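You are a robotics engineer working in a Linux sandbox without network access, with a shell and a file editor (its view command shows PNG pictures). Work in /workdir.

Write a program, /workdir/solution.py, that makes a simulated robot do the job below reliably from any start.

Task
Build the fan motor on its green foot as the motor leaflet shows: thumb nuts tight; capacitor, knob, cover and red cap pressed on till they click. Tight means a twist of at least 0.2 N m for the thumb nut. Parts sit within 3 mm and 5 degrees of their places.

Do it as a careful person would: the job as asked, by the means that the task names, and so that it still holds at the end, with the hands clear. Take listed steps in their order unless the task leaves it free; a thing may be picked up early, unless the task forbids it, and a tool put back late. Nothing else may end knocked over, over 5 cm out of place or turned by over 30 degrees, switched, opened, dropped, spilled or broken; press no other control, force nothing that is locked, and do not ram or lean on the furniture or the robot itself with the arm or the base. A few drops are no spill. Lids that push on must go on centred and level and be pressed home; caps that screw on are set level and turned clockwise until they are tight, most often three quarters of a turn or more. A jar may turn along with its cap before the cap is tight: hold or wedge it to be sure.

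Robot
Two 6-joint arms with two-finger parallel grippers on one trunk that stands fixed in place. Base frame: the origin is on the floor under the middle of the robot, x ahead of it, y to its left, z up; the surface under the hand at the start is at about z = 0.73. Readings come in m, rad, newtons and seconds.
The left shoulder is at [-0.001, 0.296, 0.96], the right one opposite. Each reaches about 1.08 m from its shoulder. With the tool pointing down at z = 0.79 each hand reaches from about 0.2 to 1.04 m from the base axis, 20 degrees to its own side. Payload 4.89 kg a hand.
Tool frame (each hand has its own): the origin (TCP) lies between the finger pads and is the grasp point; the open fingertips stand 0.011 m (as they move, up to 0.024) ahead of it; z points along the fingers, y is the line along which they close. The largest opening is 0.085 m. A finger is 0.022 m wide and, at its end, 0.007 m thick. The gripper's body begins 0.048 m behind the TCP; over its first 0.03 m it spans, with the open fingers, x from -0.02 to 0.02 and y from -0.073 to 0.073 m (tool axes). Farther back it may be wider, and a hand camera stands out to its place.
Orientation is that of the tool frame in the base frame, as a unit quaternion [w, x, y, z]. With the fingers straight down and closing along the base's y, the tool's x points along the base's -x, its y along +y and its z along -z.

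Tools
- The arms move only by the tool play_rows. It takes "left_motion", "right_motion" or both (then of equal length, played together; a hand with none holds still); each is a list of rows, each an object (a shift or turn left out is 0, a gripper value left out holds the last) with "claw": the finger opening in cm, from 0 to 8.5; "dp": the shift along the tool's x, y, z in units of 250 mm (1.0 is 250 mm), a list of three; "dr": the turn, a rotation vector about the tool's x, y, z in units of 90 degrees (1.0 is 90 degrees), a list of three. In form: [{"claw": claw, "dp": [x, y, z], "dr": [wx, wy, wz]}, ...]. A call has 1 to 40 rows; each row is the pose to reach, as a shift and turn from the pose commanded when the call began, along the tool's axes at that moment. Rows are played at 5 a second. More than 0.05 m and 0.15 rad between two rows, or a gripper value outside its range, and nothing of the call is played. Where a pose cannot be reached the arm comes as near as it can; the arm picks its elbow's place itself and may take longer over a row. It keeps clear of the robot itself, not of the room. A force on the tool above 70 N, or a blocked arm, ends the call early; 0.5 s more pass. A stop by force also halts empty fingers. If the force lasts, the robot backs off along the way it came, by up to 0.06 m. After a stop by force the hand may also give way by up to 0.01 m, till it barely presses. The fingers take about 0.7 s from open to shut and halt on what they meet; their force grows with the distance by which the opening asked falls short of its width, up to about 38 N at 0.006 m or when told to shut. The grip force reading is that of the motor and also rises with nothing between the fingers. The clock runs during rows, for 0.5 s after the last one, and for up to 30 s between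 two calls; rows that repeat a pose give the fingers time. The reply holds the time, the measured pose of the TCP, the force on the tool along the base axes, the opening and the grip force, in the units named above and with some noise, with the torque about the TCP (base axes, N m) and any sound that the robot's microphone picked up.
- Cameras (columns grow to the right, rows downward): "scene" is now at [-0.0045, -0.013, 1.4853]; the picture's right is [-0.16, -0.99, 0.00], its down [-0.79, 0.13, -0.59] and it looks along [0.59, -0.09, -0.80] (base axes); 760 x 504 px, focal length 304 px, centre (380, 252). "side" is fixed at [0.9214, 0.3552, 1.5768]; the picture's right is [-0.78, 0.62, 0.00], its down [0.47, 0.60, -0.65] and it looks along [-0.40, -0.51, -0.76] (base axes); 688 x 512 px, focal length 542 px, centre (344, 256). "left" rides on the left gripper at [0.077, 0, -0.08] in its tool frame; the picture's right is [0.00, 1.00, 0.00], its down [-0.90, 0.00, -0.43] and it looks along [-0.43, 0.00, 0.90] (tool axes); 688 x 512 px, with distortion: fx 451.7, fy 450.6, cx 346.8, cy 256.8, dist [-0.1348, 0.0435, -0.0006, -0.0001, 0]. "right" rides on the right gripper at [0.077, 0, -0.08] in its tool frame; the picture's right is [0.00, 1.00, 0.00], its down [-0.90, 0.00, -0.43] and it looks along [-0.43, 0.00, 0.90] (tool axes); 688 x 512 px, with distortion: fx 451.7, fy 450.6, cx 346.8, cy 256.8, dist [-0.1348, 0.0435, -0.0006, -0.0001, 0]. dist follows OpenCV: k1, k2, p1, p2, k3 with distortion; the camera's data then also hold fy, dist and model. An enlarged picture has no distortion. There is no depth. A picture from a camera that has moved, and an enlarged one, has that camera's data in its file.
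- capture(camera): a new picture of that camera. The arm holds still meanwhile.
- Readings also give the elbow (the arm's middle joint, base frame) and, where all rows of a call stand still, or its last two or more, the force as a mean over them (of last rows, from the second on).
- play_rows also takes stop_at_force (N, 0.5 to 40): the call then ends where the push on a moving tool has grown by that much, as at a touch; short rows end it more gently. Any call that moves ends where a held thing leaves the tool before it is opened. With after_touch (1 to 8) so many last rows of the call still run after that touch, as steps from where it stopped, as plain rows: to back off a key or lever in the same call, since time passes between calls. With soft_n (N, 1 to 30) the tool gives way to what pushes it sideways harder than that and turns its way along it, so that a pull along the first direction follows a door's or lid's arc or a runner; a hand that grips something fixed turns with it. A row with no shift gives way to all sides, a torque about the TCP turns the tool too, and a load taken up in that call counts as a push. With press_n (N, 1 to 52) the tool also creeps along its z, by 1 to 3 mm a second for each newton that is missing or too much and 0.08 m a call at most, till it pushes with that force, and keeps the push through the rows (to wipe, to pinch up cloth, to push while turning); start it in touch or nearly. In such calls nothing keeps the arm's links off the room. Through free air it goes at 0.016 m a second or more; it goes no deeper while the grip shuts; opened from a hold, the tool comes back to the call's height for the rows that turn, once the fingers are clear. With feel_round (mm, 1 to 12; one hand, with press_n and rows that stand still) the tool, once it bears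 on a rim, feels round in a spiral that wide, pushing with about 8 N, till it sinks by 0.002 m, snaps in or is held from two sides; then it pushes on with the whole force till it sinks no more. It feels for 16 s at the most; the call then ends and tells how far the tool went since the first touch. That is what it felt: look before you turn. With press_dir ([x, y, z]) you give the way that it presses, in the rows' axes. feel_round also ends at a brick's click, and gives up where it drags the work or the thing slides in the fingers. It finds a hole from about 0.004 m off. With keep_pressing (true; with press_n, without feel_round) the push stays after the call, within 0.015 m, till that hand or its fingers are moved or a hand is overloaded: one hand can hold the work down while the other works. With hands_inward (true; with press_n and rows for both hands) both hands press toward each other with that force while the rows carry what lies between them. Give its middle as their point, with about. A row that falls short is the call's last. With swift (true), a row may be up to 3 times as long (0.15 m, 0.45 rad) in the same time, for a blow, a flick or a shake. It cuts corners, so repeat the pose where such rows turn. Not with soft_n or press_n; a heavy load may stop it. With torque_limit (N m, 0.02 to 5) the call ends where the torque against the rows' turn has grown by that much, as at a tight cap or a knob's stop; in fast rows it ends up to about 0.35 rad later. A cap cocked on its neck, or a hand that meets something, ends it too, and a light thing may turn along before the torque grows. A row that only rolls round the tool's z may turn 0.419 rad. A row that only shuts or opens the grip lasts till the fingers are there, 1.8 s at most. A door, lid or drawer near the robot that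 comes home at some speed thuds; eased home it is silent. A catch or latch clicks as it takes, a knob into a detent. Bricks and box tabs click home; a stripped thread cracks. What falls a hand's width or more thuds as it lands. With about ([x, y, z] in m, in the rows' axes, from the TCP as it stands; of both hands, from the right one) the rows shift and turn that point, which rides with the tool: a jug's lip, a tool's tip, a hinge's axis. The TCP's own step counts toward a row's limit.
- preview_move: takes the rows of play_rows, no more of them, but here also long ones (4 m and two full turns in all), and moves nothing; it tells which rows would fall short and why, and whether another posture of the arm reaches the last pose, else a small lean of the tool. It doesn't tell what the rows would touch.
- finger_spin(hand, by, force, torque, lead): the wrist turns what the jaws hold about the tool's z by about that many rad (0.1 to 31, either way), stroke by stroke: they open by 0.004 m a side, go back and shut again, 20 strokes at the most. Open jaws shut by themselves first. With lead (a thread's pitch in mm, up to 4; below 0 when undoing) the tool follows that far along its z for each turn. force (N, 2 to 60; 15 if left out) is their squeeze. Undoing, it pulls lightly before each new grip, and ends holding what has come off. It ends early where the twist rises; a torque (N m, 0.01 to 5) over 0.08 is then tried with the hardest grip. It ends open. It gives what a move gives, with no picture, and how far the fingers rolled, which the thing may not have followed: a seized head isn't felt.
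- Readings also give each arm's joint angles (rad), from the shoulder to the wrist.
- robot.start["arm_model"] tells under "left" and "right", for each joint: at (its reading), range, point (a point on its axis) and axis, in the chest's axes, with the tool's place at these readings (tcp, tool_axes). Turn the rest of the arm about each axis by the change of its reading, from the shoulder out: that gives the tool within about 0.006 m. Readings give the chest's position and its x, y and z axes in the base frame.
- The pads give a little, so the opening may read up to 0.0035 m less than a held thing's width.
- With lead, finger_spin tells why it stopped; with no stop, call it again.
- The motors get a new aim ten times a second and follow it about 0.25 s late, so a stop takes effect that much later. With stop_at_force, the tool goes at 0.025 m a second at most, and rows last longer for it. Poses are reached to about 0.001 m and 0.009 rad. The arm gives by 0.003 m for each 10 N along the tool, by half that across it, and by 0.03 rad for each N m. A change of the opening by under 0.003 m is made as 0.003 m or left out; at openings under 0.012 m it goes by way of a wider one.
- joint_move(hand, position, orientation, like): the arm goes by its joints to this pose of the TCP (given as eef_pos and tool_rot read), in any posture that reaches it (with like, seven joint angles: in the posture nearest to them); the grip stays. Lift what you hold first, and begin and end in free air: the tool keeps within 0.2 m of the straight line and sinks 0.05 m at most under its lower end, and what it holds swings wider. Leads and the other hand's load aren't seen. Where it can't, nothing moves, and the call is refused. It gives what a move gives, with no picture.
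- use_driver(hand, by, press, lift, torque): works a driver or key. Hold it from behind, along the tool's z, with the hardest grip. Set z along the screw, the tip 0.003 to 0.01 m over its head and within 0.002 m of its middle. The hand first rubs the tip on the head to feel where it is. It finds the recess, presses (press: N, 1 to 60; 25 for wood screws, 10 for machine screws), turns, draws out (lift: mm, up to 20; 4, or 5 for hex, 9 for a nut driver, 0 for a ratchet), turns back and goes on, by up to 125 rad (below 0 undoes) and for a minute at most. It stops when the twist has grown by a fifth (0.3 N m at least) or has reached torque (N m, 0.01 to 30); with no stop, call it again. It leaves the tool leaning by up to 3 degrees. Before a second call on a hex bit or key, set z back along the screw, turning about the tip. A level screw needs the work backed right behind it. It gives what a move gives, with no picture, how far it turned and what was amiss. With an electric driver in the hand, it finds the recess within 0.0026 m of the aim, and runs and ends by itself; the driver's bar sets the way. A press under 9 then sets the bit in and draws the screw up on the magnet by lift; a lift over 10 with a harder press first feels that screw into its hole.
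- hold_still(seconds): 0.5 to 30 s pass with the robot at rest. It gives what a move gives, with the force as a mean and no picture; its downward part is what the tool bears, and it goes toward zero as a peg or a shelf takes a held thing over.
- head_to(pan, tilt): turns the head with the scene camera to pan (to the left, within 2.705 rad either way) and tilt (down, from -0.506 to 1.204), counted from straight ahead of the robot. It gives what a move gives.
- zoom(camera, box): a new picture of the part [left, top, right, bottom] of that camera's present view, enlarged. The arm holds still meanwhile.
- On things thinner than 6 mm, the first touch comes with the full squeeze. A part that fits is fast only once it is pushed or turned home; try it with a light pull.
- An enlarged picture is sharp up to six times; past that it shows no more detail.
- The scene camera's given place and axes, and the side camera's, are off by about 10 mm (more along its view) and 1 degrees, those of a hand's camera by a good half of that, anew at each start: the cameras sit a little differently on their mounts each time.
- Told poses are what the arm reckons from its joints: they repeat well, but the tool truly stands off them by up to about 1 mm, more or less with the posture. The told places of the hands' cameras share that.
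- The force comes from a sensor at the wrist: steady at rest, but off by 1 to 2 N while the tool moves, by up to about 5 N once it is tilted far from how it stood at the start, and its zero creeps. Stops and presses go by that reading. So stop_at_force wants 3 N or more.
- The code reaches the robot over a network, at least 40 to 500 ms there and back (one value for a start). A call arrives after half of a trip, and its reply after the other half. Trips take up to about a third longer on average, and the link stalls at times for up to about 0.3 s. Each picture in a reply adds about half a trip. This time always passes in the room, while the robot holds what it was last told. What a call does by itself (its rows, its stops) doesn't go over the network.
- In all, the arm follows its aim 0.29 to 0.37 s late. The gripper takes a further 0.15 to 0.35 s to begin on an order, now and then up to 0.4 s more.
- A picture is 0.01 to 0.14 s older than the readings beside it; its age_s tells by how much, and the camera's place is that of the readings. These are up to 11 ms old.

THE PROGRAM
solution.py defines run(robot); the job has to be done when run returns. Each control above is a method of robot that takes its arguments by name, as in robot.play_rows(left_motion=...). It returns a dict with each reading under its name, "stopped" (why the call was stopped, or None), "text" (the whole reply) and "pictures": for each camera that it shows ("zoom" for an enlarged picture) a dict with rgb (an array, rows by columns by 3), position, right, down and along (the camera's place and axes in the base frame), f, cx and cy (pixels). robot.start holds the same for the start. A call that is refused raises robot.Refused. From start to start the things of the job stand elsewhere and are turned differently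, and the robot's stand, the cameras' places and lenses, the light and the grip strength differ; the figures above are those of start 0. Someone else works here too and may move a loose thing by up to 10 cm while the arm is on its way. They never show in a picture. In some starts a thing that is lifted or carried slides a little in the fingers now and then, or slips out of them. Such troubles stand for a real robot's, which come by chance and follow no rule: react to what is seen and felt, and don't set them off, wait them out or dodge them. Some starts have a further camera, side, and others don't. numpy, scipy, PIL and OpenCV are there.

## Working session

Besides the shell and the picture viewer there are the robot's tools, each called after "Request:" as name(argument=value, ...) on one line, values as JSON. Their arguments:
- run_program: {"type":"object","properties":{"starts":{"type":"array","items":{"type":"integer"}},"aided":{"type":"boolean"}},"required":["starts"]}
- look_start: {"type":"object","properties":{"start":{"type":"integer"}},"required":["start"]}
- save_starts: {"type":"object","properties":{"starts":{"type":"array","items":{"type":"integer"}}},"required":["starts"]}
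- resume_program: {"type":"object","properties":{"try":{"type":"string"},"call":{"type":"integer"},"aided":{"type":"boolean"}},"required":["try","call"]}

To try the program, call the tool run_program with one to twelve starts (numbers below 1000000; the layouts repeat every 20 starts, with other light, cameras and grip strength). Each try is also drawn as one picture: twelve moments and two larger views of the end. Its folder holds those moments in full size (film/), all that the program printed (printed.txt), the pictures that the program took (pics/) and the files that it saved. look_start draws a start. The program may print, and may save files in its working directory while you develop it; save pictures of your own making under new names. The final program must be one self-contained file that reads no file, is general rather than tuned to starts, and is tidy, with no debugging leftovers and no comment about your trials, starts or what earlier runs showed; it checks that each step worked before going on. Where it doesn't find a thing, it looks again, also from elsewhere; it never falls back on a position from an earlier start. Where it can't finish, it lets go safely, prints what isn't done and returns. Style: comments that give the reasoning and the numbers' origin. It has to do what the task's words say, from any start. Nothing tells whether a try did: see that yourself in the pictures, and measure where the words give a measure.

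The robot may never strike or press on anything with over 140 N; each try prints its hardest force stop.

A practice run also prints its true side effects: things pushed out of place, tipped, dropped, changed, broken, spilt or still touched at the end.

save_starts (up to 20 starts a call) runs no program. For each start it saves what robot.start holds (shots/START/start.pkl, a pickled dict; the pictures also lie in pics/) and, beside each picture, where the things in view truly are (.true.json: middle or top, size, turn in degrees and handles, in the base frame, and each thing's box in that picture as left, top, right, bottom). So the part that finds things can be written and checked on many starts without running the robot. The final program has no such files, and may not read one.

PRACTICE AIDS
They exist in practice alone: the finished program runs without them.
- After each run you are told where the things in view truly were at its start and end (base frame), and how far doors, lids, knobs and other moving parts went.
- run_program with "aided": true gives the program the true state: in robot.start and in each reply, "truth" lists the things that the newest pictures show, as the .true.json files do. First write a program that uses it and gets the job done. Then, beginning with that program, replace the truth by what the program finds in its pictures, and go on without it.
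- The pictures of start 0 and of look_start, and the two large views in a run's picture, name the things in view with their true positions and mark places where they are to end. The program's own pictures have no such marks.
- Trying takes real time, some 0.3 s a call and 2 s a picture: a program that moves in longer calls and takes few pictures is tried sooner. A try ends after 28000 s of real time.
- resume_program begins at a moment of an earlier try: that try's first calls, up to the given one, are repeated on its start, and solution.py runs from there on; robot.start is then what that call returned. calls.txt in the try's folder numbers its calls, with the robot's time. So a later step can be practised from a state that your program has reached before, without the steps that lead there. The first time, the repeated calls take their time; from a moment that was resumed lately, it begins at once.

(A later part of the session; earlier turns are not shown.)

Request:
run_program(starts=[71,72,47,41,48,53,50,42,44,77])

```text
start 71: the program ran to its end; ended at 1659 s after 893 calls; force stops 0; side effects: none; picture: runs/028_start71/film.png
truly, at the start (base frame, m): black end shield middle [0.392, 0.017, 0.742], turned -95.0 degrees; ball bearing middle [0.698, -0.046, 0.735], turned 95.0 degrees; wound stator middle [0.404, 0.157, 0.751], turned 164.0 degrees; rotor middle [0.777, 0.049, 0.751], turned 108.0 degrees; shaft sleeve middle [0.353, -0.309, 0.735], turned -68.0 degrees; ball bearing middle [0.383, -0.064, 0.735], turned -90.0 degrees; silver end shield middle [0.591, 0.16, 0.751], turned 3.0 degrees; dust collar middle [0.403, -0.266, 0.734], turned -23.0 degrees; fan wheel middle [0.722, 0.166, 0.74], turned 179.0 degrees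; terminal block middle [0.499, -0.447, 0.748], turned -73.0 degrees; thumb nut middle [0.641, -0.27, 0.747], turned -101.0 degrees; thumb nut middle [0.66, -0.381, 0.747], turned -68.0 degrees; thumb nut middle [0.657, -0.165, 0.737], turned -95.0 degrees; thumb nut middle [0.608, -0.496, 0.737], turned -120.0 degrees; shaft cap middle [0.717, -0.145, 0.736], turned -29.0 degrees; capacitor middle [0.676, -0.476, 0.742], turned 67.0 degrees
truly, at the end (base frame, m): black end shield middle [0.56, -0.06, 0.768], turned -90.0 degrees; ball bearing middle [0.561, -0.06, 0.766], turned 94.0 degrees; wound stator middle [0.56, -0.06, 0.789], turned 180.0 degrees; rotor middle [0.561, -0.06, 0.814], turned 27.0 degrees; shaft sleeve middle [0.561, -0.059, 0.809], turned -41.0 degrees; ball bearing middle [0.561, -0.06, 0.819], turned -73.0 degrees; silver end shield middle [0.56, -0.06, 0.819], turned 0.0 degrees; dust collar middle [0.561, -0.059, 0.844], turned -41.0 degrees; fan wheel middle [0.558, -0.061, 0.858], turned -162.0 degrees; terminal block middle [0.534, -0.158, 0.754], turned 90.0 degrees; thumb nut middle [0.527, -0.093, 0.837], turned -82.0 degrees; thumb nut middle [0.527, -0.027, 0.837], turned -86.0 degrees; thumb nut middle [0.593, -0.027, 0.837], turned -143.0 degrees; thumb nut middle [0.593, -0.093, 0.837], turned -104.0 degrees; shaft cap middle [0.561, -0.06, 0.875], turned -14.0 degrees; capacitor middle [0.588, -0.134, 0.772], turned 135.0 degrees
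Setback: the stator was not as it had been seen.
The fan motor is built.

start 72: the program ran to its end; ended at 2623 s after 1318 calls; force stops 0; side effects: none; picture: runs/028_start72/film.png
truly, at the start (base frame, m): black end shield middle [0.378, 0.036, 0.742], turned -98.0 degrees; ball bearing middle [0.324, -0.119, 0.735], turned -81.0 degrees; wound stator middle [0.325, 0.169, 0.751], turned 1.0 degrees; rotor middle [0.51, 0.089, 0.751], turned -98.0 degrees; shaft sleeve middle [0.463, -0.27, 0.745], turned 104.0 degrees; ball bearing middle [0.399, -0.38, 0.745], turned 17.0 degrees; silver end shield middle [0.487, 0.148, 0.751], turned 177.0 degrees; dust collar middle [0.323, -0.386, 0.734], turned 64.0 degrees; fan wheel middle [0.663, 0.186, 0.74], turned 72.0 degrees; terminal block middle [0.402, -0.124, 0.738], turned 60.0 degrees; thumb nut middle [0.543, -0.316, 0.747], turned -107.0 degrees; thumb nut middle [0.669, -0.323, 0.737], turned -57.0 degrees; thumb nut middle [0.402, -0.211, 0.737], turned -73.0 degrees; thumb nut middle [0.33, -0.302, 0.737], turned -161.0 degrees; shaft cap middle [0.586, -0.434, 0.746], turned -170.0 degrees; capacitor middle [0.546, -0.466, 0.749], turned 8.0 degrees
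truly, at the end (base frame, m): black end shield middle [0.51, -0.06, 0.768], turned -180.0 degrees; ball bearing middle [0.511, -0.06, 0.766], turned -51.0 degrees; wound stator middle [0.511, -0.06, 0.789], turned -90.0 degrees; rotor middle [0.205, -0.028, 0.067], turned 102.0 degrees; shaft sleeve middle [0.463, -0.27, 0.745], turned 104.0 degrees; ball bearing middle [0.399, -0.38, 0.745], turned 17.0 degrees; silver end shield middle [0.487, 0.148, 0.751], turned 177.0 degrees; dust collar middle [0.323, -0.386, 0.734], turned 64.0 degrees; fan wheel middle [0.663, 0.186, 0.74], turned 72.0 degrees; terminal block middle [0.402, -0.124, 0.738], turned 60.0 degrees; thumb nut middle [0.543, -0.316, 0.747], turned -107.0 degrees; thumb nut middle [0.669, -0.323, 0.737], turned -57.0 degrees; thumb nut middle [0.402, -0.211, 0.737], turned -73.0 degrees; thumb nut middle [0.33, -0.302, 0.737], turned -161.0 degrees; shaft cap middle [0.586, -0.434, 0.746], turned -170.0 degrees; capacitor middle [0.546, -0.466, 0.749], turned 8.0 degrees
Setback: the left arm was stopped on its way.
Setback: no rotor was found.
Setback: no rotor was found.
Setback: no rotor was found.
Setback: no rotor was found.
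Setback: no rotor was found.
[-1:] * rest, opening, **options)
           ~~~~~~~~~^^^^^^^^^^^^^^^^^^^^^^^^^^^^^^^^^^^^^^^^^^^^^^^
  File "solution.py", line 878, in play
    self.read(self.robot.play_rows(**{self.side + '_motion': rows}, **options))
              ~~~~~~~~~~~~~~~~~~~~^^^^^^^^^^^^^^^^^^^^^^^^^^^^^^^^^^^^^^^^^^^^
  File "solution.py", line 2496, in call
    if t - T0 > OPT.get('cap', 4500): raise RuntimeError('dev cap')
                                      ^^^^^^^^^^^^^^^^^^^^^^^^^^^^^
RuntimeError: dev cap

start 47: the program ran to its end; ended at 1632 s after 1104 calls; force stops 0; side effects: none; picture: runs/028_start47/film.png
truly, at the start (base frame, m): black end shield middle [0.358, 0.045, 0.742], turned 51.0 degrees; ball bearing middle [0.345, -0.155, 0.735], turned -115.0 degrees; wound stator middle [0.346, 0.225, 0.751], turned -83.0 degrees; rotor middle [0.626, 0.056, 0.803], turned -97.0 degrees; shaft sleeve middle [0.699, -0.438, 0.735], turned 88.0 degrees; ball bearing middle [0.592, -0.189, 0.744], turned 107.0 degrees; silver end shield middle [0.459, 0.181, 0.751], turned 2.0 degrees; dust collar middle [0.47, -0.455, 0.734], turned 132.0 degrees; fan wheel middle [0.702, 0.173, 0.74], turned -86.0 degrees; terminal block middle [0.317, -0.077, 0.738], turned 18.0 degrees; thumb nut middle [0.331, -0.255, 0.737], turned 106.0 degrees; thumb nut middle [0.506, -0.335, 0.747], turned -98.0 degrees; thumb nut middle [0.413, -0.152, 0.737], turned 148.0 degrees; thumb nut middle [0.457, -0.353, 0.747], turned 73.0 degrees; shaft cap middle [0.664, -0.173, 0.736], turned 173.0 degrees; capacitor middle [0.653, -0.066, 0.742], turned -77.0 degrees
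truly, at the end (base frame, m): black end shield middle [0.511, -0.01, 0.768], turned 0.0 degrees; ball bearing middle [0.51, -0.01, 0.819], turned -100.0 degrees; wound stator middle [0.51, -0.01, 0.789], turned 180.0 degrees; rotor middle [0.51, -0.01, 0.814], turned -98.0 degrees; shaft sleeve middle [0.51, -0.01, 0.809], turned 94.0 degrees; ball bearing middle [0.51, -0.01, 0.766], turned 26.0 degrees; silver end shield middle [0.51, -0.01, 0.819], turned -1.0 degrees; dust collar middle [0.51, -0.01, 0.844], turned -168.0 degrees; fan wheel middle [0.51, -0.013, 0.858], turned -90.0 degrees; terminal block middle [0.484, -0.108, 0.754], turned 90.0 degrees; thumb nut middle [0.477, -0.043, 0.837], turned 153.0 degrees; thumb nut middle [0.477, 0.023, 0.837], turned -136.0 degrees; thumb nut middle [0.543, 0.023, 0.837], turned 141.0 degrees; thumb nut middle [0.543, -0.043, 0.837], turned 55.0 degrees; shaft cap middle [0.51, -0.01, 0.875], turned -173.0 degrees; capacitor middle [0.538, -0.085, 0.772], turned 135.0 degrees
Setback: the sleeve was not as it had been seen.
Setback: the cover was not as it had been seen.
The fan motor is built.

start 41: the program ran to its end; ended at 1740 s after 1095 calls; force stops 0; side effects: none; picture: runs/028_start41/film.png
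truly, at the start (base frame, m): black end shield middle [0.254, 0.227, 0.742], turned -99.0 degrees; ball bearing middle [0.304, -0.234, 0.745], turned 108.0 degrees; wound stator middle [0.266, 0.073, 0.751], turned 49.0 degrees; rotor middle [0.269, 0.321, 0.792], turned 141.0 degrees; shaft sleeve middle [0.326, -0.151, 0.745], turned 101.0 degrees; ball bearing middle [0.283, -0.036, 0.735], turned 140.0 degrees; silver end shield middle [0.395, 0.23, 0.751], turned 102.0 degrees; dust collar middle [0.544, -0.037, 0.734], turned 50.0 degrees; fan wheel middle [0.579, 0.343, 0.74], turned -167.0 degrees; terminal block middle [0.539, -0.224, 0.744], turned -44.0 degrees; thumb nut middle [0.34, -0.08, 0.742], turned -1.0 degrees; thumb nut middle [0.521, -0.273, 0.747], turned -67.0 degrees; thumb nut middle [0.326, -0.291, 0.747], turned -122.0 degrees; thumb nut middle [0.551, 0.128, 0.737], turned -88.0 degrees; shaft cap middle [0.567, 0.085, 0.736], turned -66.0 degrees; capacitor middle [0.242, -0.307, 0.742], turned 157.0 degrees
truly, at the end (base frame, m): black end shield middle [0.411, 0.09, 0.768], turned 180.0 degrees; ball bearing middle [0.41, 0.09, 0.819], turned 138.0 degrees; wound stator middle [0.41, 0.091, 0.789], turned 0.0 degrees; rotor middle [0.41, 0.09, 0.814], turned -129.0 degrees; shaft sleeve middle [0.41, 0.09, 0.809], turned 102.0 degrees; ball bearing middle [0.41, 0.09, 0.766], turned 171.0 degrees; silver end shield middle [0.41, 0.091, 0.819], turned 90.0 degrees; dust collar middle [0.41, 0.09, 0.844], turned 48.0 degrees; fan wheel middle [0.408, 0.092, 0.858], turned 126.0 degrees; terminal block middle [0.384, -0.008, 0.754], turned -90.0 degrees; thumb nut middle [0.377, 0.057, 0.837], turned -143.0 degrees; thumb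 nut middle [0.377, 0.123, 0.837], turned -25.0 degrees; thumb nut middle [0.443, 0.057, 0.837], turned -136.0 degrees; thumb nut middle [0.443, 0.123, 0.837], turned -156.0 degrees; shaft cap middle [0.41, 0.09, 0.875], turned -65.0 degrees; capacitor middle [0.438, 0.016, 0.772], turned 109.0 degrees
Setback: the capacitor is not in the fingers.
The fan motor is built.

start 48: the program ran to its end; ended at 1069 s after 687 calls; force stops 0; side effects: none; picture: runs/028_start48/film.png
truly, at the start (base frame, m): black end shield middle [0.272, 0.133, 0.742], turned -80.0 degrees; ball bearing middle [0.228, -0.315, 0.735], turned -157.0 degrees; wound stator middle [0.264, 0.274, 0.751], turned -84.0 degrees; rotor middle [0.594, 0.152, 0.751], turned 24.0 degrees; shaft sleeve middle [0.195, 0.044, 0.735], turned -11.0 degrees; ball bearing middle [0.355, -0.152, 0.745], turned -105.0 degrees; silver end shield middle [0.379, 0.259, 0.751], turned -101.0 degrees; dust collar middle [0.648, -0.208, 0.734], turned -59.0 degrees; fan wheel middle [0.51, 0.312, 0.74], turned -90.0 degrees; terminal block middle [0.396, -0.361, 0.738], turned 134.0 degrees; thumb nut middle [0.238, -0.025, 0.737], turned 92.0 degrees; thumb nut middle [0.226, -0.138, 0.737], turned 30.0 degrees; thumb nut middle [0.268, 0.044, 0.737], turned 127.0 degrees; thumb nut middle [0.539, 0.001, 0.737], turned -111.0 degrees; shaft cap middle [0.457, -0.1, 0.746], turned -156.0 degrees; capacitor middle [0.543, -0.28, 0.748], turned -117.0 degrees
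truly, at the end (base frame, m): black end shield middle [0.411, 0.091, 0.768], turned 180.0 degrees; ball bearing middle [0.411, 0.091, 0.766], turned -73.0 degrees; wound stator middle [0.411, 0.09, 0.789], turned 180.0 degrees; rotor middle [0.411, 0.091, 0.814], turned 95.0 degrees; shaft sleeve middle [0.411, 0.091, 0.809], turned -91.0 degrees; ball bearing middle [0.396, 0.032, 0.751], turned -81.0 degrees; silver end shield middle [0.379, 0.259, 0.751], turned -101.0 degrees; dust collar middle [0.648, -0.208, 0.734], turned -59.0 degrees; fan wheel middle [0.51, 0.312, 0.74], turned -90.0 degrees; terminal block middle [0.396, -0.361, 0.738], turned 134.0 degrees; thumb nut middle [0.238, -0.025, 0.737], turned 92.0 degrees; thumb nut middle [0.226, -0.138, 0.737], turned 30.0 degrees; thumb nut middle [0.268, 0.044, 0.737], turned 127.0 degrees; thumb nut middle [0.539, 0.001, 0.737], turned -111.0 degrees; shaft cap middle [0.457, -0.1, 0.746], turned -156.0 degrees; capacitor middle [0.543, -0.28, 0.748], turned -117.0 degrees
Setback: the bearing is not in the fingers.
Setback: the sleeve is not in the fingers.
Setback: no way was found to take the bearing.
Setback: no way was found to take the bearing.
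Setback: no way was found to take the bearing.
Setback: no way was found to take the bearing.
Setback: no way was found to take the bearing.
Setback: no way was found to take the bearing.
Setback: no way was found to take the bearing.
Stopped: the bearing could not be built in. Not built in: bearing, silver end shield, thumb nut, thumb nut, thumb nut, thumb nut, knob, capacitor, terminal block, cover, collar, fan, red cap.

start 53: the program ran to its end; ended at 1361 s after 808 calls; force stops 0; side effects: none; picture: runs/028_start53/film.png
truly, at the start (base frame, m): black end shield middle [0.498, 0.218, 0.742], turned 64.0 degrees; ball bearing middle [0.672, -0.206, 0.745], turned 65.0 degrees; wound stator middle [0.612, 0.236, 0.751], turned -91.0 degrees; rotor middle [0.869, 0.181, 0.767], turned 147.0 degrees; shaft sleeve middle [0.585, -0.208, 0.745], turned -168.0 degrees; ball bearing middle [0.918, -0.243, 0.735], turned 155.0 degrees; silver end shield middle [0.793, 0.031, 0.751], turned 104.0 degrees; dust collar middle [0.492, 0.06, 0.734], turned 10.0 degrees; fan wheel middle [0.755, 0.294, 0.74], turned -94.0 degrees; terminal block middle [0.476, -0.07, 0.738], turned -131.0 degrees; thumb nut middle [0.688, -0.282, 0.747], turned 16.0 degrees; thumb nut middle [0.779, -0.273, 0.747], turned -117.0 degrees; thumb nut middle [0.739, -0.168, 0.747], turned 144.0 degrees; thumb nut middle [0.549, 0.007, 0.737], turned -170.0 degrees; shaft cap middle [0.792, -0.06, 0.736], turned -50.0 degrees; capacitor middle [0.723, -0.338, 0.742], turned -120.0 degrees
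truly, at the end (base frame, m): black end shield middle [0.661, 0.09, 0.768], turned 90.0 degrees; ball bearing middle [0.661, 0.091, 0.766], turned 80.0 degrees; wound stator middle [0.661, 0.09, 0.789], turned -90.0 degrees; rotor middle [0.661, 0.091, 0.814], turned 112.0 degrees; shaft sleeve middle [0.661, 0.091, 0.809], turned -124.0 degrees; ball bearing middle [0.661, 0.091, 0.819], turned -176.0 degrees; silver end shield middle [0.661, 0.091, 0.819], turned 90.0 degrees; dust collar middle [0.661, 0.091, 0.844], turned 10.0 degrees; fan wheel middle [0.661, 0.088, 0.858], turned -91.0 degrees; terminal block middle [0.634, -0.007, 0.754], turned -90.0 degrees; thumb nut middle [0.627, 0.123, 0.837], turned -4.0 degrees; thumb nut middle [0.693, 0.057, 0.837], turned -151.0 degrees; thumb nut middle [0.627, 0.057, 0.837], turned 140.0 degrees; thumb nut middle [0.693, 0.123, 0.837], turned -173.0 degrees; shaft cap middle [0.661, 0.091, 0.875], turned -36.0 degrees; capacitor middle [0.688, 0.016, 0.772], turned 135.0 degrees
The fan motor is built.

start 50: the program ran to its end; ended at 1738 s after 1184 calls; force stops 0; side effects: none; picture: runs/028_start50/film.png
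truly, at the start (base frame, m): black end shield middle [0.476, 0.187, 0.742], turned 33.0 degrees; ball bearing middle [0.734, 0.032, 0.735], turned -80.0 degrees; wound stator middle [0.453, 0.311, 0.751], turned -75.0 degrees; rotor middle [0.614, 0.197, 0.792], turned 104.0 degrees; shaft sleeve middle [0.79, -0.369, 0.735], turned 152.0 degrees; ball bearing middle [0.631, -0.314, 0.741], turned 175.0 degrees; silver end shield middle [0.587, 0.324, 0.751], turned -93.0 degrees; dust collar middle [0.492, 0.073, 0.734], turned -96.0 degrees; fan wheel middle [0.737, 0.324, 0.74], turned -87.0 degrees; terminal block middle [0.588, -0.391, 0.738], turned 54.0 degrees; thumb nut middle [0.41, -0.266, 0.737], turned -80.0 degrees; thumb nut middle [0.577, -0.222, 0.747], turned -159.0 degrees; thumb nut middle [0.694, -0.226, 0.747], turned 8.0 degrees; thumb nut middle [0.753, 0.123, 0.737], turned -134.0 degrees; shaft cap middle [0.443, -0.098, 0.736], turned 32.0 degrees; capacitor middle [0.454, -0.029, 0.742], turned -175.0 degrees
truly, at the end (base frame, m): black end shield middle [0.61, 0.09, 0.768], turned 0.0 degrees; ball bearing middle [0.61, 0.09, 0.766], turned -90.0 degrees; wound stator middle [0.61, 0.09, 0.789], turned -90.0 degrees; rotor middle [0.61, 0.09, 0.814], turned 103.0 degrees; shaft sleeve middle [0.611, 0.091, 0.809], turned -120.0 degrees; ball bearing middle [0.61, 0.09, 0.819], turned -44.0 degrees; silver end shield middle [0.61, 0.091, 0.819], turned -90.0 degrees; dust collar middle [0.61, 0.09, 0.844], turned -97.0 degrees; fan wheel middle [0.61, 0.087, 0.858], turned -90.0 degrees; terminal block middle [0.584, -0.008, 0.754], turned -90.0 degrees; thumb nut middle [0.643, 0.057, 0.837], turned -89.0 degrees; thumb nut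 middle [0.577, 0.057, 0.837], turned 149.0 degrees; thumb nut middle [0.577, 0.123, 0.837], turned -30.0 degrees; thumb nut middle [0.643, 0.123, 0.837], turned -172.0 degrees; shaft cap middle [0.61, 0.09, 0.875], turned 62.0 degrees; capacitor middle [0.638, 0.016, 0.772], turned 143.0 degrees
Setback: the sleeve is not in the fingers.
Setback: the thumb nut was not as it had been seen.
Setback: the thumb nut is not in the fingers.
The fan motor is built.

start 42: the program ran to its end; ended at 1679 s after 944 calls; force stops 0; side effects: none; picture: runs/028_start42/film.png
truly, at the start (base frame, m): black end shield middle [0.437, 0.18, 0.742], turned 171.0 degrees; ball bearing middle [0.448, 0.081, 0.735], turned -42.0 degrees; wound stator middle [0.458, -0.015, 0.751], turned 137.0 degrees; rotor middle [0.547, 0.133, 0.792], turned -99.0 degrees; shaft sleeve middle [0.631, -0.209, 0.745], turned 139.0 degrees; ball bearing middle [0.697, -0.365, 0.741], turned -114.0 degrees; silver end shield middle [0.61, 0.3, 0.751], turned -101.0 degrees; dust collar middle [0.754, -0.035, 0.734], turned -106.0 degrees; fan wheel middle [0.784, 0.273, 0.74], turned -179.0 degrees; terminal block middle [0.565, -0.395, 0.738], turned 117.0 degrees; thumb nut middle [0.439, -0.196, 0.737], turned 36.0 degrees; thumb nut middle [0.678, -0.151, 0.747], turned -48.0 degrees; thumb nut middle [0.734, -0.205, 0.74], turned -113.0 degrees; thumb nut middle [0.758, 0.054, 0.737], turned 81.0 degrees; shaft cap middle [0.438, -0.325, 0.736], turned 143.0 degrees; capacitor middle [0.753, -0.131, 0.742], turned 74.0 degrees
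truly, at the end (base frame, m): black end shield middle [0.611, 0.041, 0.768], turned 90.0 degrees; ball bearing middle [0.61, 0.04, 0.766], turned -72.0 degrees; wound stator middle [0.611, 0.041, 0.789], turned 90.0 degrees; rotor middle [0.61, 0.041, 0.814], turned -114.0 degrees; shaft sleeve middle [0.61, 0.04, 0.809], turned 155.0 degrees; ball bearing middle [0.61, 0.041, 0.819], turned 4.0 degrees; silver end shield middle [0.61, 0.041, 0.819], turned -90.0 degrees; dust collar middle [0.61, 0.04, 0.844], turned -91.0 degrees; fan wheel middle [0.607, 0.04, 0.858], turned -163.0 degrees; terminal block middle [0.584, -0.058, 0.754], turned -90.0 degrees; thumb nut middle [0.643, 0.007, 0.837], turned -1.0 degrees; thumb nut middle [0.577, 0.007, 0.837], turned -59.0 degrees; thumb nut middle [0.577, 0.073, 0.837], turned -146.0 degrees; thumb nut middle [0.643, 0.073, 0.837], turned 44.0 degrees; shaft cap middle [0.61, 0.041, 0.875], turned 159.0 degrees; capacitor middle [0.638, -0.034, 0.772], turned 135.0 degrees
The fan motor is built.

start 44: the program ran to its end; ended at 1017 s after 722 calls; force stops 0; side effects: none; picture: runs/028_start44/film.png
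truly, at the start (base frame, m): black end shield middle [0.424, -0.055, 0.742], turned -12.0 degrees; ball bearing middle [0.449, -0.185, 0.735], turned 133.0 degrees; wound stator middle [0.411, 0.075, 0.751], turned 74.0 degrees; rotor middle [0.677, -0.045, 0.792], turned -2.0 degrees; shaft sleeve middle [0.393, -0.244, 0.735], turned 143.0 degrees; ball bearing middle [0.514, 0.037, 0.735], turned -79.0 degrees; silver end shield middle [0.525, 0.165, 0.751], turned -85.0 degrees; dust collar middle [0.387, -0.152, 0.734], turned -32.0 degrees; fan wheel middle [0.668, 0.175, 0.74], turned -88.0 degrees; terminal block middle [0.535, -0.453, 0.748], turned 80.0 degrees; thumb nut middle [0.641, -0.323, 0.747], turned 144.0 degrees; thumb nut middle [0.492, -0.267, 0.747], turned -71.0 degrees; thumb nut middle [0.37, -0.455, 0.737], turned -27.0 degrees; thumb nut middle [0.603, -0.266, 0.747], turned 162.0 degrees; shaft cap middle [0.793, -0.407, 0.736], turned -4.0 degrees; capacitor middle [0.706, -0.441, 0.742], turned 17.0 degrees
truly, at the end (base frame, m): black end shield middle [0.56, -0.06, 0.768], turned 0.0 degrees; ball bearing middle [0.559, -0.06, 0.819], turned 148.0 degrees; wound stator middle [0.56, -0.06, 0.789], turned 0.0 degrees; rotor middle [0.559, -0.06, 0.814], turned 13.0 degrees; shaft sleeve middle [0.559, -0.06, 0.809], turned 174.0 degrees; ball bearing middle [0.56, -0.06, 0.766], turned -109.0 degrees; silver end shield middle [0.559, -0.06, 0.819], turned -90.0 degrees; dust collar middle [0.559, -0.06, 0.844], turned -16.0 degrees; fan wheel middle [0.559, -0.063, 0.858], turned -90.0 degrees; terminal block middle [0.534, -0.158, 0.754], turned -90.0 degrees; thumb nut middle [0.527, -0.027, 0.837], turned 104.0 degrees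; thumb nut middle [0.527, -0.093, 0.837], turned -72.0 degrees; thumb nut middle [0.593, -0.093, 0.837], turned -37.0 degrees; thumb nut middle [0.593, -0.027, 0.837], turned 134.0 degrees; shaft cap middle [0.559, -0.06, 0.875], turned 42.0 degrees; capacitor middle [0.588, -0.134, 0.772], turned 164.0 degrees
The fan motor is built.

start 77: the program ran to its end; ended at 2045 s after 1172 calls; force stops 0; side effects: none; picture: runs/028_start77/film.png
truly, at the start (base frame, m): black end shield middle [0.423, 0.169, 0.742], turned 63.0 degrees; ball bearing middle [0.446, -0.022, 0.735], turned -10.0 degrees; wound stator middle [0.39, 0.31, 0.751], turned 177.0 degrees; rotor middle [0.592, 0.203, 0.792], turned 31.0 degrees; shaft sleeve middle [0.691, -0.219, 0.735], turned -74.0 degrees; ball bearing middle [0.687, -0.024, 0.735], turned -65.0 degrees; silver end shield middle [0.495, 0.304, 0.751], turned -85.0 degrees; dust collar middle [0.657, 0.058, 0.734], turned -124.0 degrees; fan wheel middle [0.625, 0.321, 0.74], turned -85.0 degrees; terminal block middle [0.4, -0.187, 0.738], turned -123.0 degrees; thumb nut middle [0.461, -0.211, 0.747], turned 90.0 degrees; thumb nut middle [0.395, 0.068, 0.737], turned 108.0 degrees; thumb nut middle [0.761, -0.33, 0.737], turned 131.0 degrees; thumb nut middle [0.555, -0.213, 0.747], turned 141.0 degrees; shaft cap middle [0.511, -0.379, 0.736], turned 33.0 degrees; capacitor middle [0.542, -0.333, 0.742], turned -88.0 degrees
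truly, at the end (base frame, m): black end shield middle [0.561, 0.089, 0.768], turned 90.0 degrees; ball bearing middle [0.561, 0.09, 0.766], turned 5.0 degrees; wound stator middle [0.56, 0.09, 0.789], turned 90.0 degrees; rotor middle [0.561, 0.09, 0.814], turned 32.0 degrees; shaft sleeve middle [0.561, 0.09, 0.809], turned -29.0 degrees; ball bearing middle [0.56, 0.09, 0.819], turned -49.0 degrees; silver end shield middle [0.561, 0.09, 0.819], turned -90.0 degrees; dust collar middle [0.561, 0.09, 0.844], turned 131.0 degrees; fan wheel middle [0.561, 0.087, 0.858], turned -90.0 degrees; terminal block middle [0.534, -0.008, 0.754], turned -90.0 degrees; thumb nut middle [0.527, 0.123, 0.837], turned 86.0 degrees; thumb nut middle [0.593, 0.123, 0.837], turned 93.0 degrees; thumb nut middle [0.593, 0.057, 0.837], turned 95.0 degrees; thumb nut middle [0.527, 0.057, 0.837], turned 142.0 degrees; shaft cap middle [0.561, 0.09, 0.875], turned 78.0 degrees; capacitor middle [0.588, 0.016, 0.772], turned -123.0 degrees
Setback: the black end shield is not in the fingers.
Setback: the stator is not in the fingers.
Setback: the silver end shield was not as it had been seen.
Setback: the silver end shield is not in the fingers.
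Setback: the cover is not in the fingers.
The fan motor is built.
```

```bash
cd /workdir; grep -n "== state\|^PLAN\|SETBACK" runs/028_start72/log.txt | cut -c1-150 | head -30; echo; grep -n "== state\|^PLAN\|SETBACK" runs/028_start48/log.txt | cut -c1-150; cat dev/lg
```

```text
88:== state 0 after call 68 t=108.8 real 437 cpu 79 278 150
89:PLAN build black end shield right lean -0 width 40.9 cost 0.00 tip 3.0 crowd 0.00 0.00 doubt 0.0
115:== state 1 after call 90 t=173.7 real 507 cpu 81 278 151
117:PLAN build bearing left lean -0 width 31.9 cost 0.15 tip 5.5 crowd 0.00 1.55 doubt 0.0
146:== state 2 after call 115 t=208.2 real 561 cpu 83 278 151
148:PLAN build stator right lean -0 width 81.2 cost 0.15 tip 20.0 crowd 0.00 0.00 doubt 0.0
175:== state 3 after call 140 t=248.4 real 616 cpu 84 278 151
176:PLAN stage rotor right lean 90 width 43.5 cost 1.59 tip 31.4 crowd 0.34 0.00 doubt 0.0
209:PLAN build rotor left lean -36 width 11.8 cost 0.62 tip 72.6 crowd 0.00 0.00 doubt 0.0
225:SETBACK the left arm was stopped on its way
418:SETBACK no rotor was found
579:SETBACK no rotor was found
740:SETBACK no rotor was found
910:SETBACK no rotor was found
1080:SETBACK no rotor was found

97:== state 0 after call 86 t=145.4 real 736 cpu 157 279 195
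99:PLAN build black end shield right lean -0 width 40.9 cost 0.00 tip 3.0 crowd 0.00 0.00 doubt 0.0
125:== state 1 after call 110 t=197.8 real 797 cpu 159 279 195
127:PLAN build bearing left lean -0 width 31.9 cost 0.15 tip 5.5 crowd 0.00 1.55 doubt 0.0
142:SETBACK the bearing is not in the fingers
318:PLAN stage bearing left lean -36 width 31.9 cost 0.62 tip 8.4 crowd 0.00 0.01 doubt 0.0
349:PLAN build bearing left lean -0 width 31.9 cost 0.15 tip 5.5 crowd 0.00 1.55 doubt 0.0
378:== state 2 after call 308 t=461.7 real 1262 cpu 289 279 199
380:PLAN build stator right lean -0 width 81.2 cost 0.15 tip 20.0 crowd 0.00 0.00 doubt 0.0
407:== state 3 after call 333 t=498.3 real 1306 cpu 290 279 199
408:PLAN build rotor right lean -56 width 11.8 cost 0.98 tip 75.1 crowd 0.34 0.18 doubt 0.0
450:== state 4 after call 366 t=539.4 real 1372 cpu 294 279 199
459:PLAN build sleeve right lean -0 width 19.6 cost 0.15 tip 5.5 crowd 0.00 0.28 doubt 0.0
482:SETBACK the sleeve is not in the fingers
516:PLAN stage sleeve right lean -17 width 19.6 cost 0.30 tip 5.3 crowd 0.71 0.00 doubt 0.0
550:PLAN build sleeve right lean -0 width 19.6 cost 0.15 tip 5.5 crowd 0.00 0.28 doubt 0.0
578:== state 5 after call 509 t=745.4 real 1665 cpu 345 279 203
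658:SETBACK no way was found to take the bearing
669:SETBACK no way was found to take the bearing
680:SETBACK no way was found to take the bearing
691:SETBACK no way was found to take the bearing
702:SETBACK no way was found to take the bearing
713:SETBACK no way was found to take the bearing
724:SETBACK no way was found to take the bearing
#!/bin/bash
# lg RUN.START [from-pattern [lines]] : the log without the calls;  LG=1 keeps the calls
a=${1%.*}; b=${1#*.}; f=$(printf "/workdir/runs/%03d_start%s/log.txt" $a $b)
if [ -z "$LG" ]; then c="grep -v ^#\|^.......[^ ]*zzz"; grep -v '^#\|^       ' $f; else cat $f; fi | awk -v p="$2" -v n="${3:-9999}" 'p==""||$0~p{s=1} s&&k++<n' | cut -c1-${W:-175}
```

```bash
cd /workdir; sed -n 176,240p runs/028_start72/log.txt | cut -c1-260
```

```text
PLAN stage rotor right lean 90 width 43.5 cost 1.59 tip 31.4 crowd 0.34 0.00 doubt 0.0
    take [539.91  80.83 765.59] lean [14.18 -1.99] yaw -8.0 
    put [358.7   12.48 768.59] lean [12.4   7.16] yaw 30.0
#146 [662s +2.1] play_rows {} R n=11 claw=5.15 t=262.3 p=[538.3  67.6 843.3] f=[1.7, -0.6, 0.3] tq=[0.06, 0.23, 0.08] w=51.2 g=0.0
#147 [664s +1.4] play_rows {'stop_at_force': 6.0} R n=2 claw=-1.00 t=264.3 p=[538.4  67.1 819.5] f=[1.8, -0.9, 0.1] tq=[0.12, 0.24, 0.07] w=51.2 g=0.1
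#148 [665s +1.0] zoom right
hover: merit 0.88 colour 1.00 flip [122, -27] moved [-0.08 -0.5  -0.  ] [571.42  79.47 751.72] lean [-13.41 -89.  ] yaw -8.6
#149 [666s +0.9] play_rows {} R n=2 claw=-1.00 t=266.0 p=[538.9  70.8 805.2] f=[1.8, -0.7, 0.0] tq=[0.1, 0.24, 0.07] w=51.2 g=0.1
#150 [668s +1.7] play_rows {'stop_at_force': 6.0} R n=2 claw=-1.00 t=268.7 p=[540.5  80.2 765.9] f=[1.5, -0.7, 0.2] tq=[0.09, 0.2, 0.05] w=51.2 g=0.0
at grasp: err [ 0.04 -0.22 -0.43]
#151 [670s +1.9] play_rows {} R n=2 claw=0.00 t=271.0 p=[540.5  80.3 766. ] f=[1.5, -0.7, 0.3] tq=[0.05, 0.2, 0.04] w=42.3 g=28.7
#152 [671s +1.2] play_rows {'stop_at_force': 12.0} R n=1 claw=-1.00 t=272.2 p=[540.3  80.3 773.3] f=[2.0, -0.4, -3.4] tq=[0.06, 0.25, 0.06] w=42.3 g=28.7
#153 [673s +1.8] play_rows {} R n=3 claw=-1.00 t=273.7 p=[540.4  80.6 791.2] f=[2.2, -0.3, -3.6] tq=[0.06, 0.27, 0.06] w=42.3 g=28.5
#155 [677s +3.7] play_rows {} R n=13 claw=-1.00 t=277.3 p=[358.7  13.3 794.7] f=[1.5, -0.6, -3.0] tq=[0.1, 0.17, 0.03] w=42.3 g=29.1
#156 [678s +1.1] zoom right
in hand: merit 1.08 [1.08 0.94 0.59 0.52 0.94 0.48] shift [0.09 0.05 0.32] turn [-0.    0.3   0.18]
#157 [680s +1.4] play_rows {} R n=2 claw=-1.00 t=279.0 p=[359.3  12.6 787.6] f=[1.2, -0.6, -3.2] tq=[0.11, 0.14, 0.03] w=42.3 g=28.5
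#158 [682s +1.9] play_rows {'stop_at_force': 4.0} R n=2 claw=-1.00 t=281.0 p=[359.   12.1 765.8] f=[1.6, -0.6, -2.3] tq=[0.13, 0.17, 0.03] w=42.3 g=28.8
       stopped in row 2 (right hand): the force on the tool changed by as much as was asked; the commanded pose now lies on the row's line, as far along as the tool got
#159 [683s +1.3] play_rows {} R n=2 claw=4.95 t=282.7 p=[359.   12.1 765.8] f=[1.5, -0.8, -0.1] tq=[0.15, 0.2, 0.03] w=50.1 g=0.2
#160 [684s +1.3] play_rows {} R n=6 claw=-1.00 t=284.7 p=[361.8   7.9 822.1] f=[1.5, -0.8, -0.3] tq=[0.14, 0.24, 0.02] w=50.1 g=0.0
#163 [688s +2.9] play_rows {} R n=19 claw=8.50 t=289.8 p=[330.6  18.7 870.4] f=[0.8, -0.8, -0.1] tq=[0.11, 0.11, -0.02] w=85.1 g=0.0
#164 [689s +1.1] zoom right
#167 [692s +2.4] play_rows {} R n=14 claw=8.50 t=294.0 p=[311.8   2.3 870.8] f=[1.1, -0.3, -0.1] tq=[0.06, 0.17, 0.0] w=85.1 g=0.0
#168 [693s +0.9] zoom right
#171 [695s +2.3] play_rows {} R n=15 claw=8.50 t=298.5 p=[328.6 -16.8 870.5] f=[1.0, -0.4, -0.1] tq=[0.05, 0.16, 0.0] w=85.1 g=0.0
#172 [696s +0.9] zoom right
#175 [702s +4.8] play_rows {} R n=14 claw=8.50 t=302.8 p=[347.8  -0.3 870.5] f=[0.8, -0.7, -0.2] tq=[0.09, 0.11, -0.01] w=85.1 g=0.1
#176 [702s +0.8] zoom right
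dump 2 round
examine rotor 4 [329.6   -0.14 751.13] [(295, 0.84, '[329.72  -0.19 751.33]', 91), (295, 0.84, '[329.72  -0.19 751.34]', 91), (295, 0.84, '[329.72  -0.19 751.33]', 91)]
#178 [768s +4.1] play_rows {} R n=22 claw=-1.00 t=324.9 p=[ 412.6 -476.3 1127.6] f=[1.2, -0.5, -0.2] tq=[0.05, 0.2, -0.02] w=85.1 g=0.1
#179 [769s +1.1] play_rows {} R n=4 claw=-1.00 t=326.6 p=[ 418.3 -519.1 1150.9] f=[1.0, -0.5, -0.1] tq=[0.08, 0.15, 0.0] w=85.1 g=0.1
PLAN build rotor left lean -36 width 11.8 cost 0.62 tip 72.6 crowd 0.00 0.00 doubt 0.0
    take [303.71 -15.47 759.68] lean [ 27.61 -46.96] yaw -149.6 
    put [503.97 -56.45 844.65] lean [-17.87 -30.7 ] yaw -30.2
#185 [774s +3.6] play_rows {} L n=24 claw=2.58 t=333.2 p=[238.2 -53.6 814.3] f=[-1.4, 2.0, 1.7] tq=[-0.36, -0.07, -0.15] w=25.5 g=0.1
#186 [775s +1.1] zoom left
hover: merit 1.05 colour 1.00 flip [178] moved [-0.75 -2.48 -0.14] [382.85  29.   751.59] lean [ 45.34 -77.69] yaw 30.3
#187 [776s +0.9] play_rows {} L n=2 claw=-1.00 t=334.8 p=[249.1 -46.9 803.8] f=[-1.9, 2.2, 1.3] tq=[-0.35, -0.18, -0.21] w=25.5 g=0.0
#188 [779s +2.6] play_rows {'stop_at_force': 6.0} L n=3 claw=-1.00 t=338.9 p=[302.5 -17.8 759.4] f=[-2.1, 2.1, 1.6] tq=[-0.34, -0.19, -0.22] w=25.5 g=0.0
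at grasp: err [ 0.3  -0.32  0.34]
#189 [781s +1.6] play_rows {} L n=2 claw=0.00 t=340.5 p=[302.4 -17.7 759.3] f=[-2.3, 2.2, 1.4] tq=[-0.3, -0.2, -0.15] w=11.5 g=28.8
#190 [782s +1.3] play_rows {'stop_at_force': 12.0} L n=1 claw=-1.00 t=341.7 p=[302.5 -17.6 766.7] f=[-1.4, 2.0, -1.0] tq=[-0.35, -0.05, -0.18] w=11.5 g=28.9
#191 [783s +1.5] play_rows {} L n=3 claw=-1.00 t=343.1 p=[302.9 -17.1 783.5] f=[-1.4, 2.1, -1.6] tq=[-0.36, -0.06, -0.17] w=11.5 g=28.5
#193 [791s +7.5] play_rows {} L n=25 claw=-1.00 t=349.2 p=[502.1 -57.2 927.4] f=[-0.8, 1.1, -4.3] tq=[-0.16, -0.15, 0.04] w=11.5 g=28.5
#194 [798s +6.2] play_rows {'stop_at_force': 6.0} L n=2 claw=-1.00 t=351.5 p=[502.8 -56.6 901.6] f=[-0.7, 1.0, -3.4] tq=[-0.17, -0.14, 0.04] w=11.5 g=29.0
       stopped in row 1 (left hand): the force on the tool changed by as much as was asked; the commanded pose now lies on the row's line, as far along as the tool got
#195 [799s +1.7] play_rows {} L n=3 claw=-1.00 t=352.9 p=[503.3 -56.6 921.4] f=[-0.4, 1.2, -4.8] tq=[-0.2, -0.15, 0.01] w=11.5 g=28.7
SETBACK the left arm was stopped on its way
#197 [808s +7.8] play_rows {} L n=24 claw=-1.00 t=358.8 p=[301.4 -18.5 837.5] f=[-1.6, 2.2, -1.8] tq=[-0.38, -0.05, -0.22] w=11.5 g=28.7
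#198 [811s +3.1] play_rows {'stop_at_force': 6.0} L n=3 claw=-1.00 t=361.1 p=[301.4 -18.4 809.6] f=[-1.4, 2.0, -1.7] tq=[-0.37, -0.01, -0.16] w=11.5 g=28.6
       stopped in row 2 (left hand): the force on the tool changed by as much as was asked; the commanded pose now lies on the row's line, as far along as the tool got
#199 [813s +1.8] play_rows {} L n=3 claw=-1.00 t=362.6 p=[301.8 -18.  829.5] f=[-1.8, 1.7, -2.1] tq=[-0.35, -0.08, -0.16] w=11.5 g=28.8
#200 [815s +2.3] play_rows {'stop_at_force': 4.0} L n=3 claw=-1.00 t=364.5 p=[301.5 -18.2 809.2] f=[-1.9, 1.5, -1.1] tq=[-0.37, -0.09, -0.16] w=11.5 g=29.0
       stopped in row 1 (left hand): the force on the tool changed by as much as was asked; the commanded pose now lies on the row's line, as far along as the tool got
#201 [817s +1.7] play_rows {} L n=2 claw=1.78 t=366.2 p=[301.5 -18.2 809.2] f=[-1.9, 2.0, 1.3] tq=[-0.32, -0.17, -0.18] w=17.9 g=0.0
       heard: thud, thud
#202 [819s +2.0] play_rows {} L n=6 claw=-1.00 t=368.2 p=[301.2 -18.  866.2] f=[-1.8, 1.9, 1.0] tq=[-0.3, -0.19, -0.18] w=17.9 g=0.1
#205 [822s +2.8] play_rows {} L n=11 claw=8.50 t=371.7 p=[344.1  -3.2 920.4] f=[-0.1, 0.3, -0.2] tq=[-0.03, -0.03, 0.0] w=85.1 g=0.0
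#206 [823s +1.1] zoom left
AIM off left [ 1.83  2.88 -0.61] [6.06 1.6  2.2 ]
#209 [828s +3.5] play_rows {} L n=14 claw=8.50 t=376.0 p=[327.9  16.6 919.4] f=[0.4, 0.0, 0.6] tq=[0.03, 0.06, 0.01] w=85.1 g=0.0
#210 [829s +1.1] zoom left
#213 [833s +3.8] play_rows {} L n=15 claw=8.50 t=380.4 p=[310.9  -2.  919.4] f=[0.3, 0.4, 0.6] tq=[-0.04, 0.05, 0.02] w=85.1 g=0.1
```

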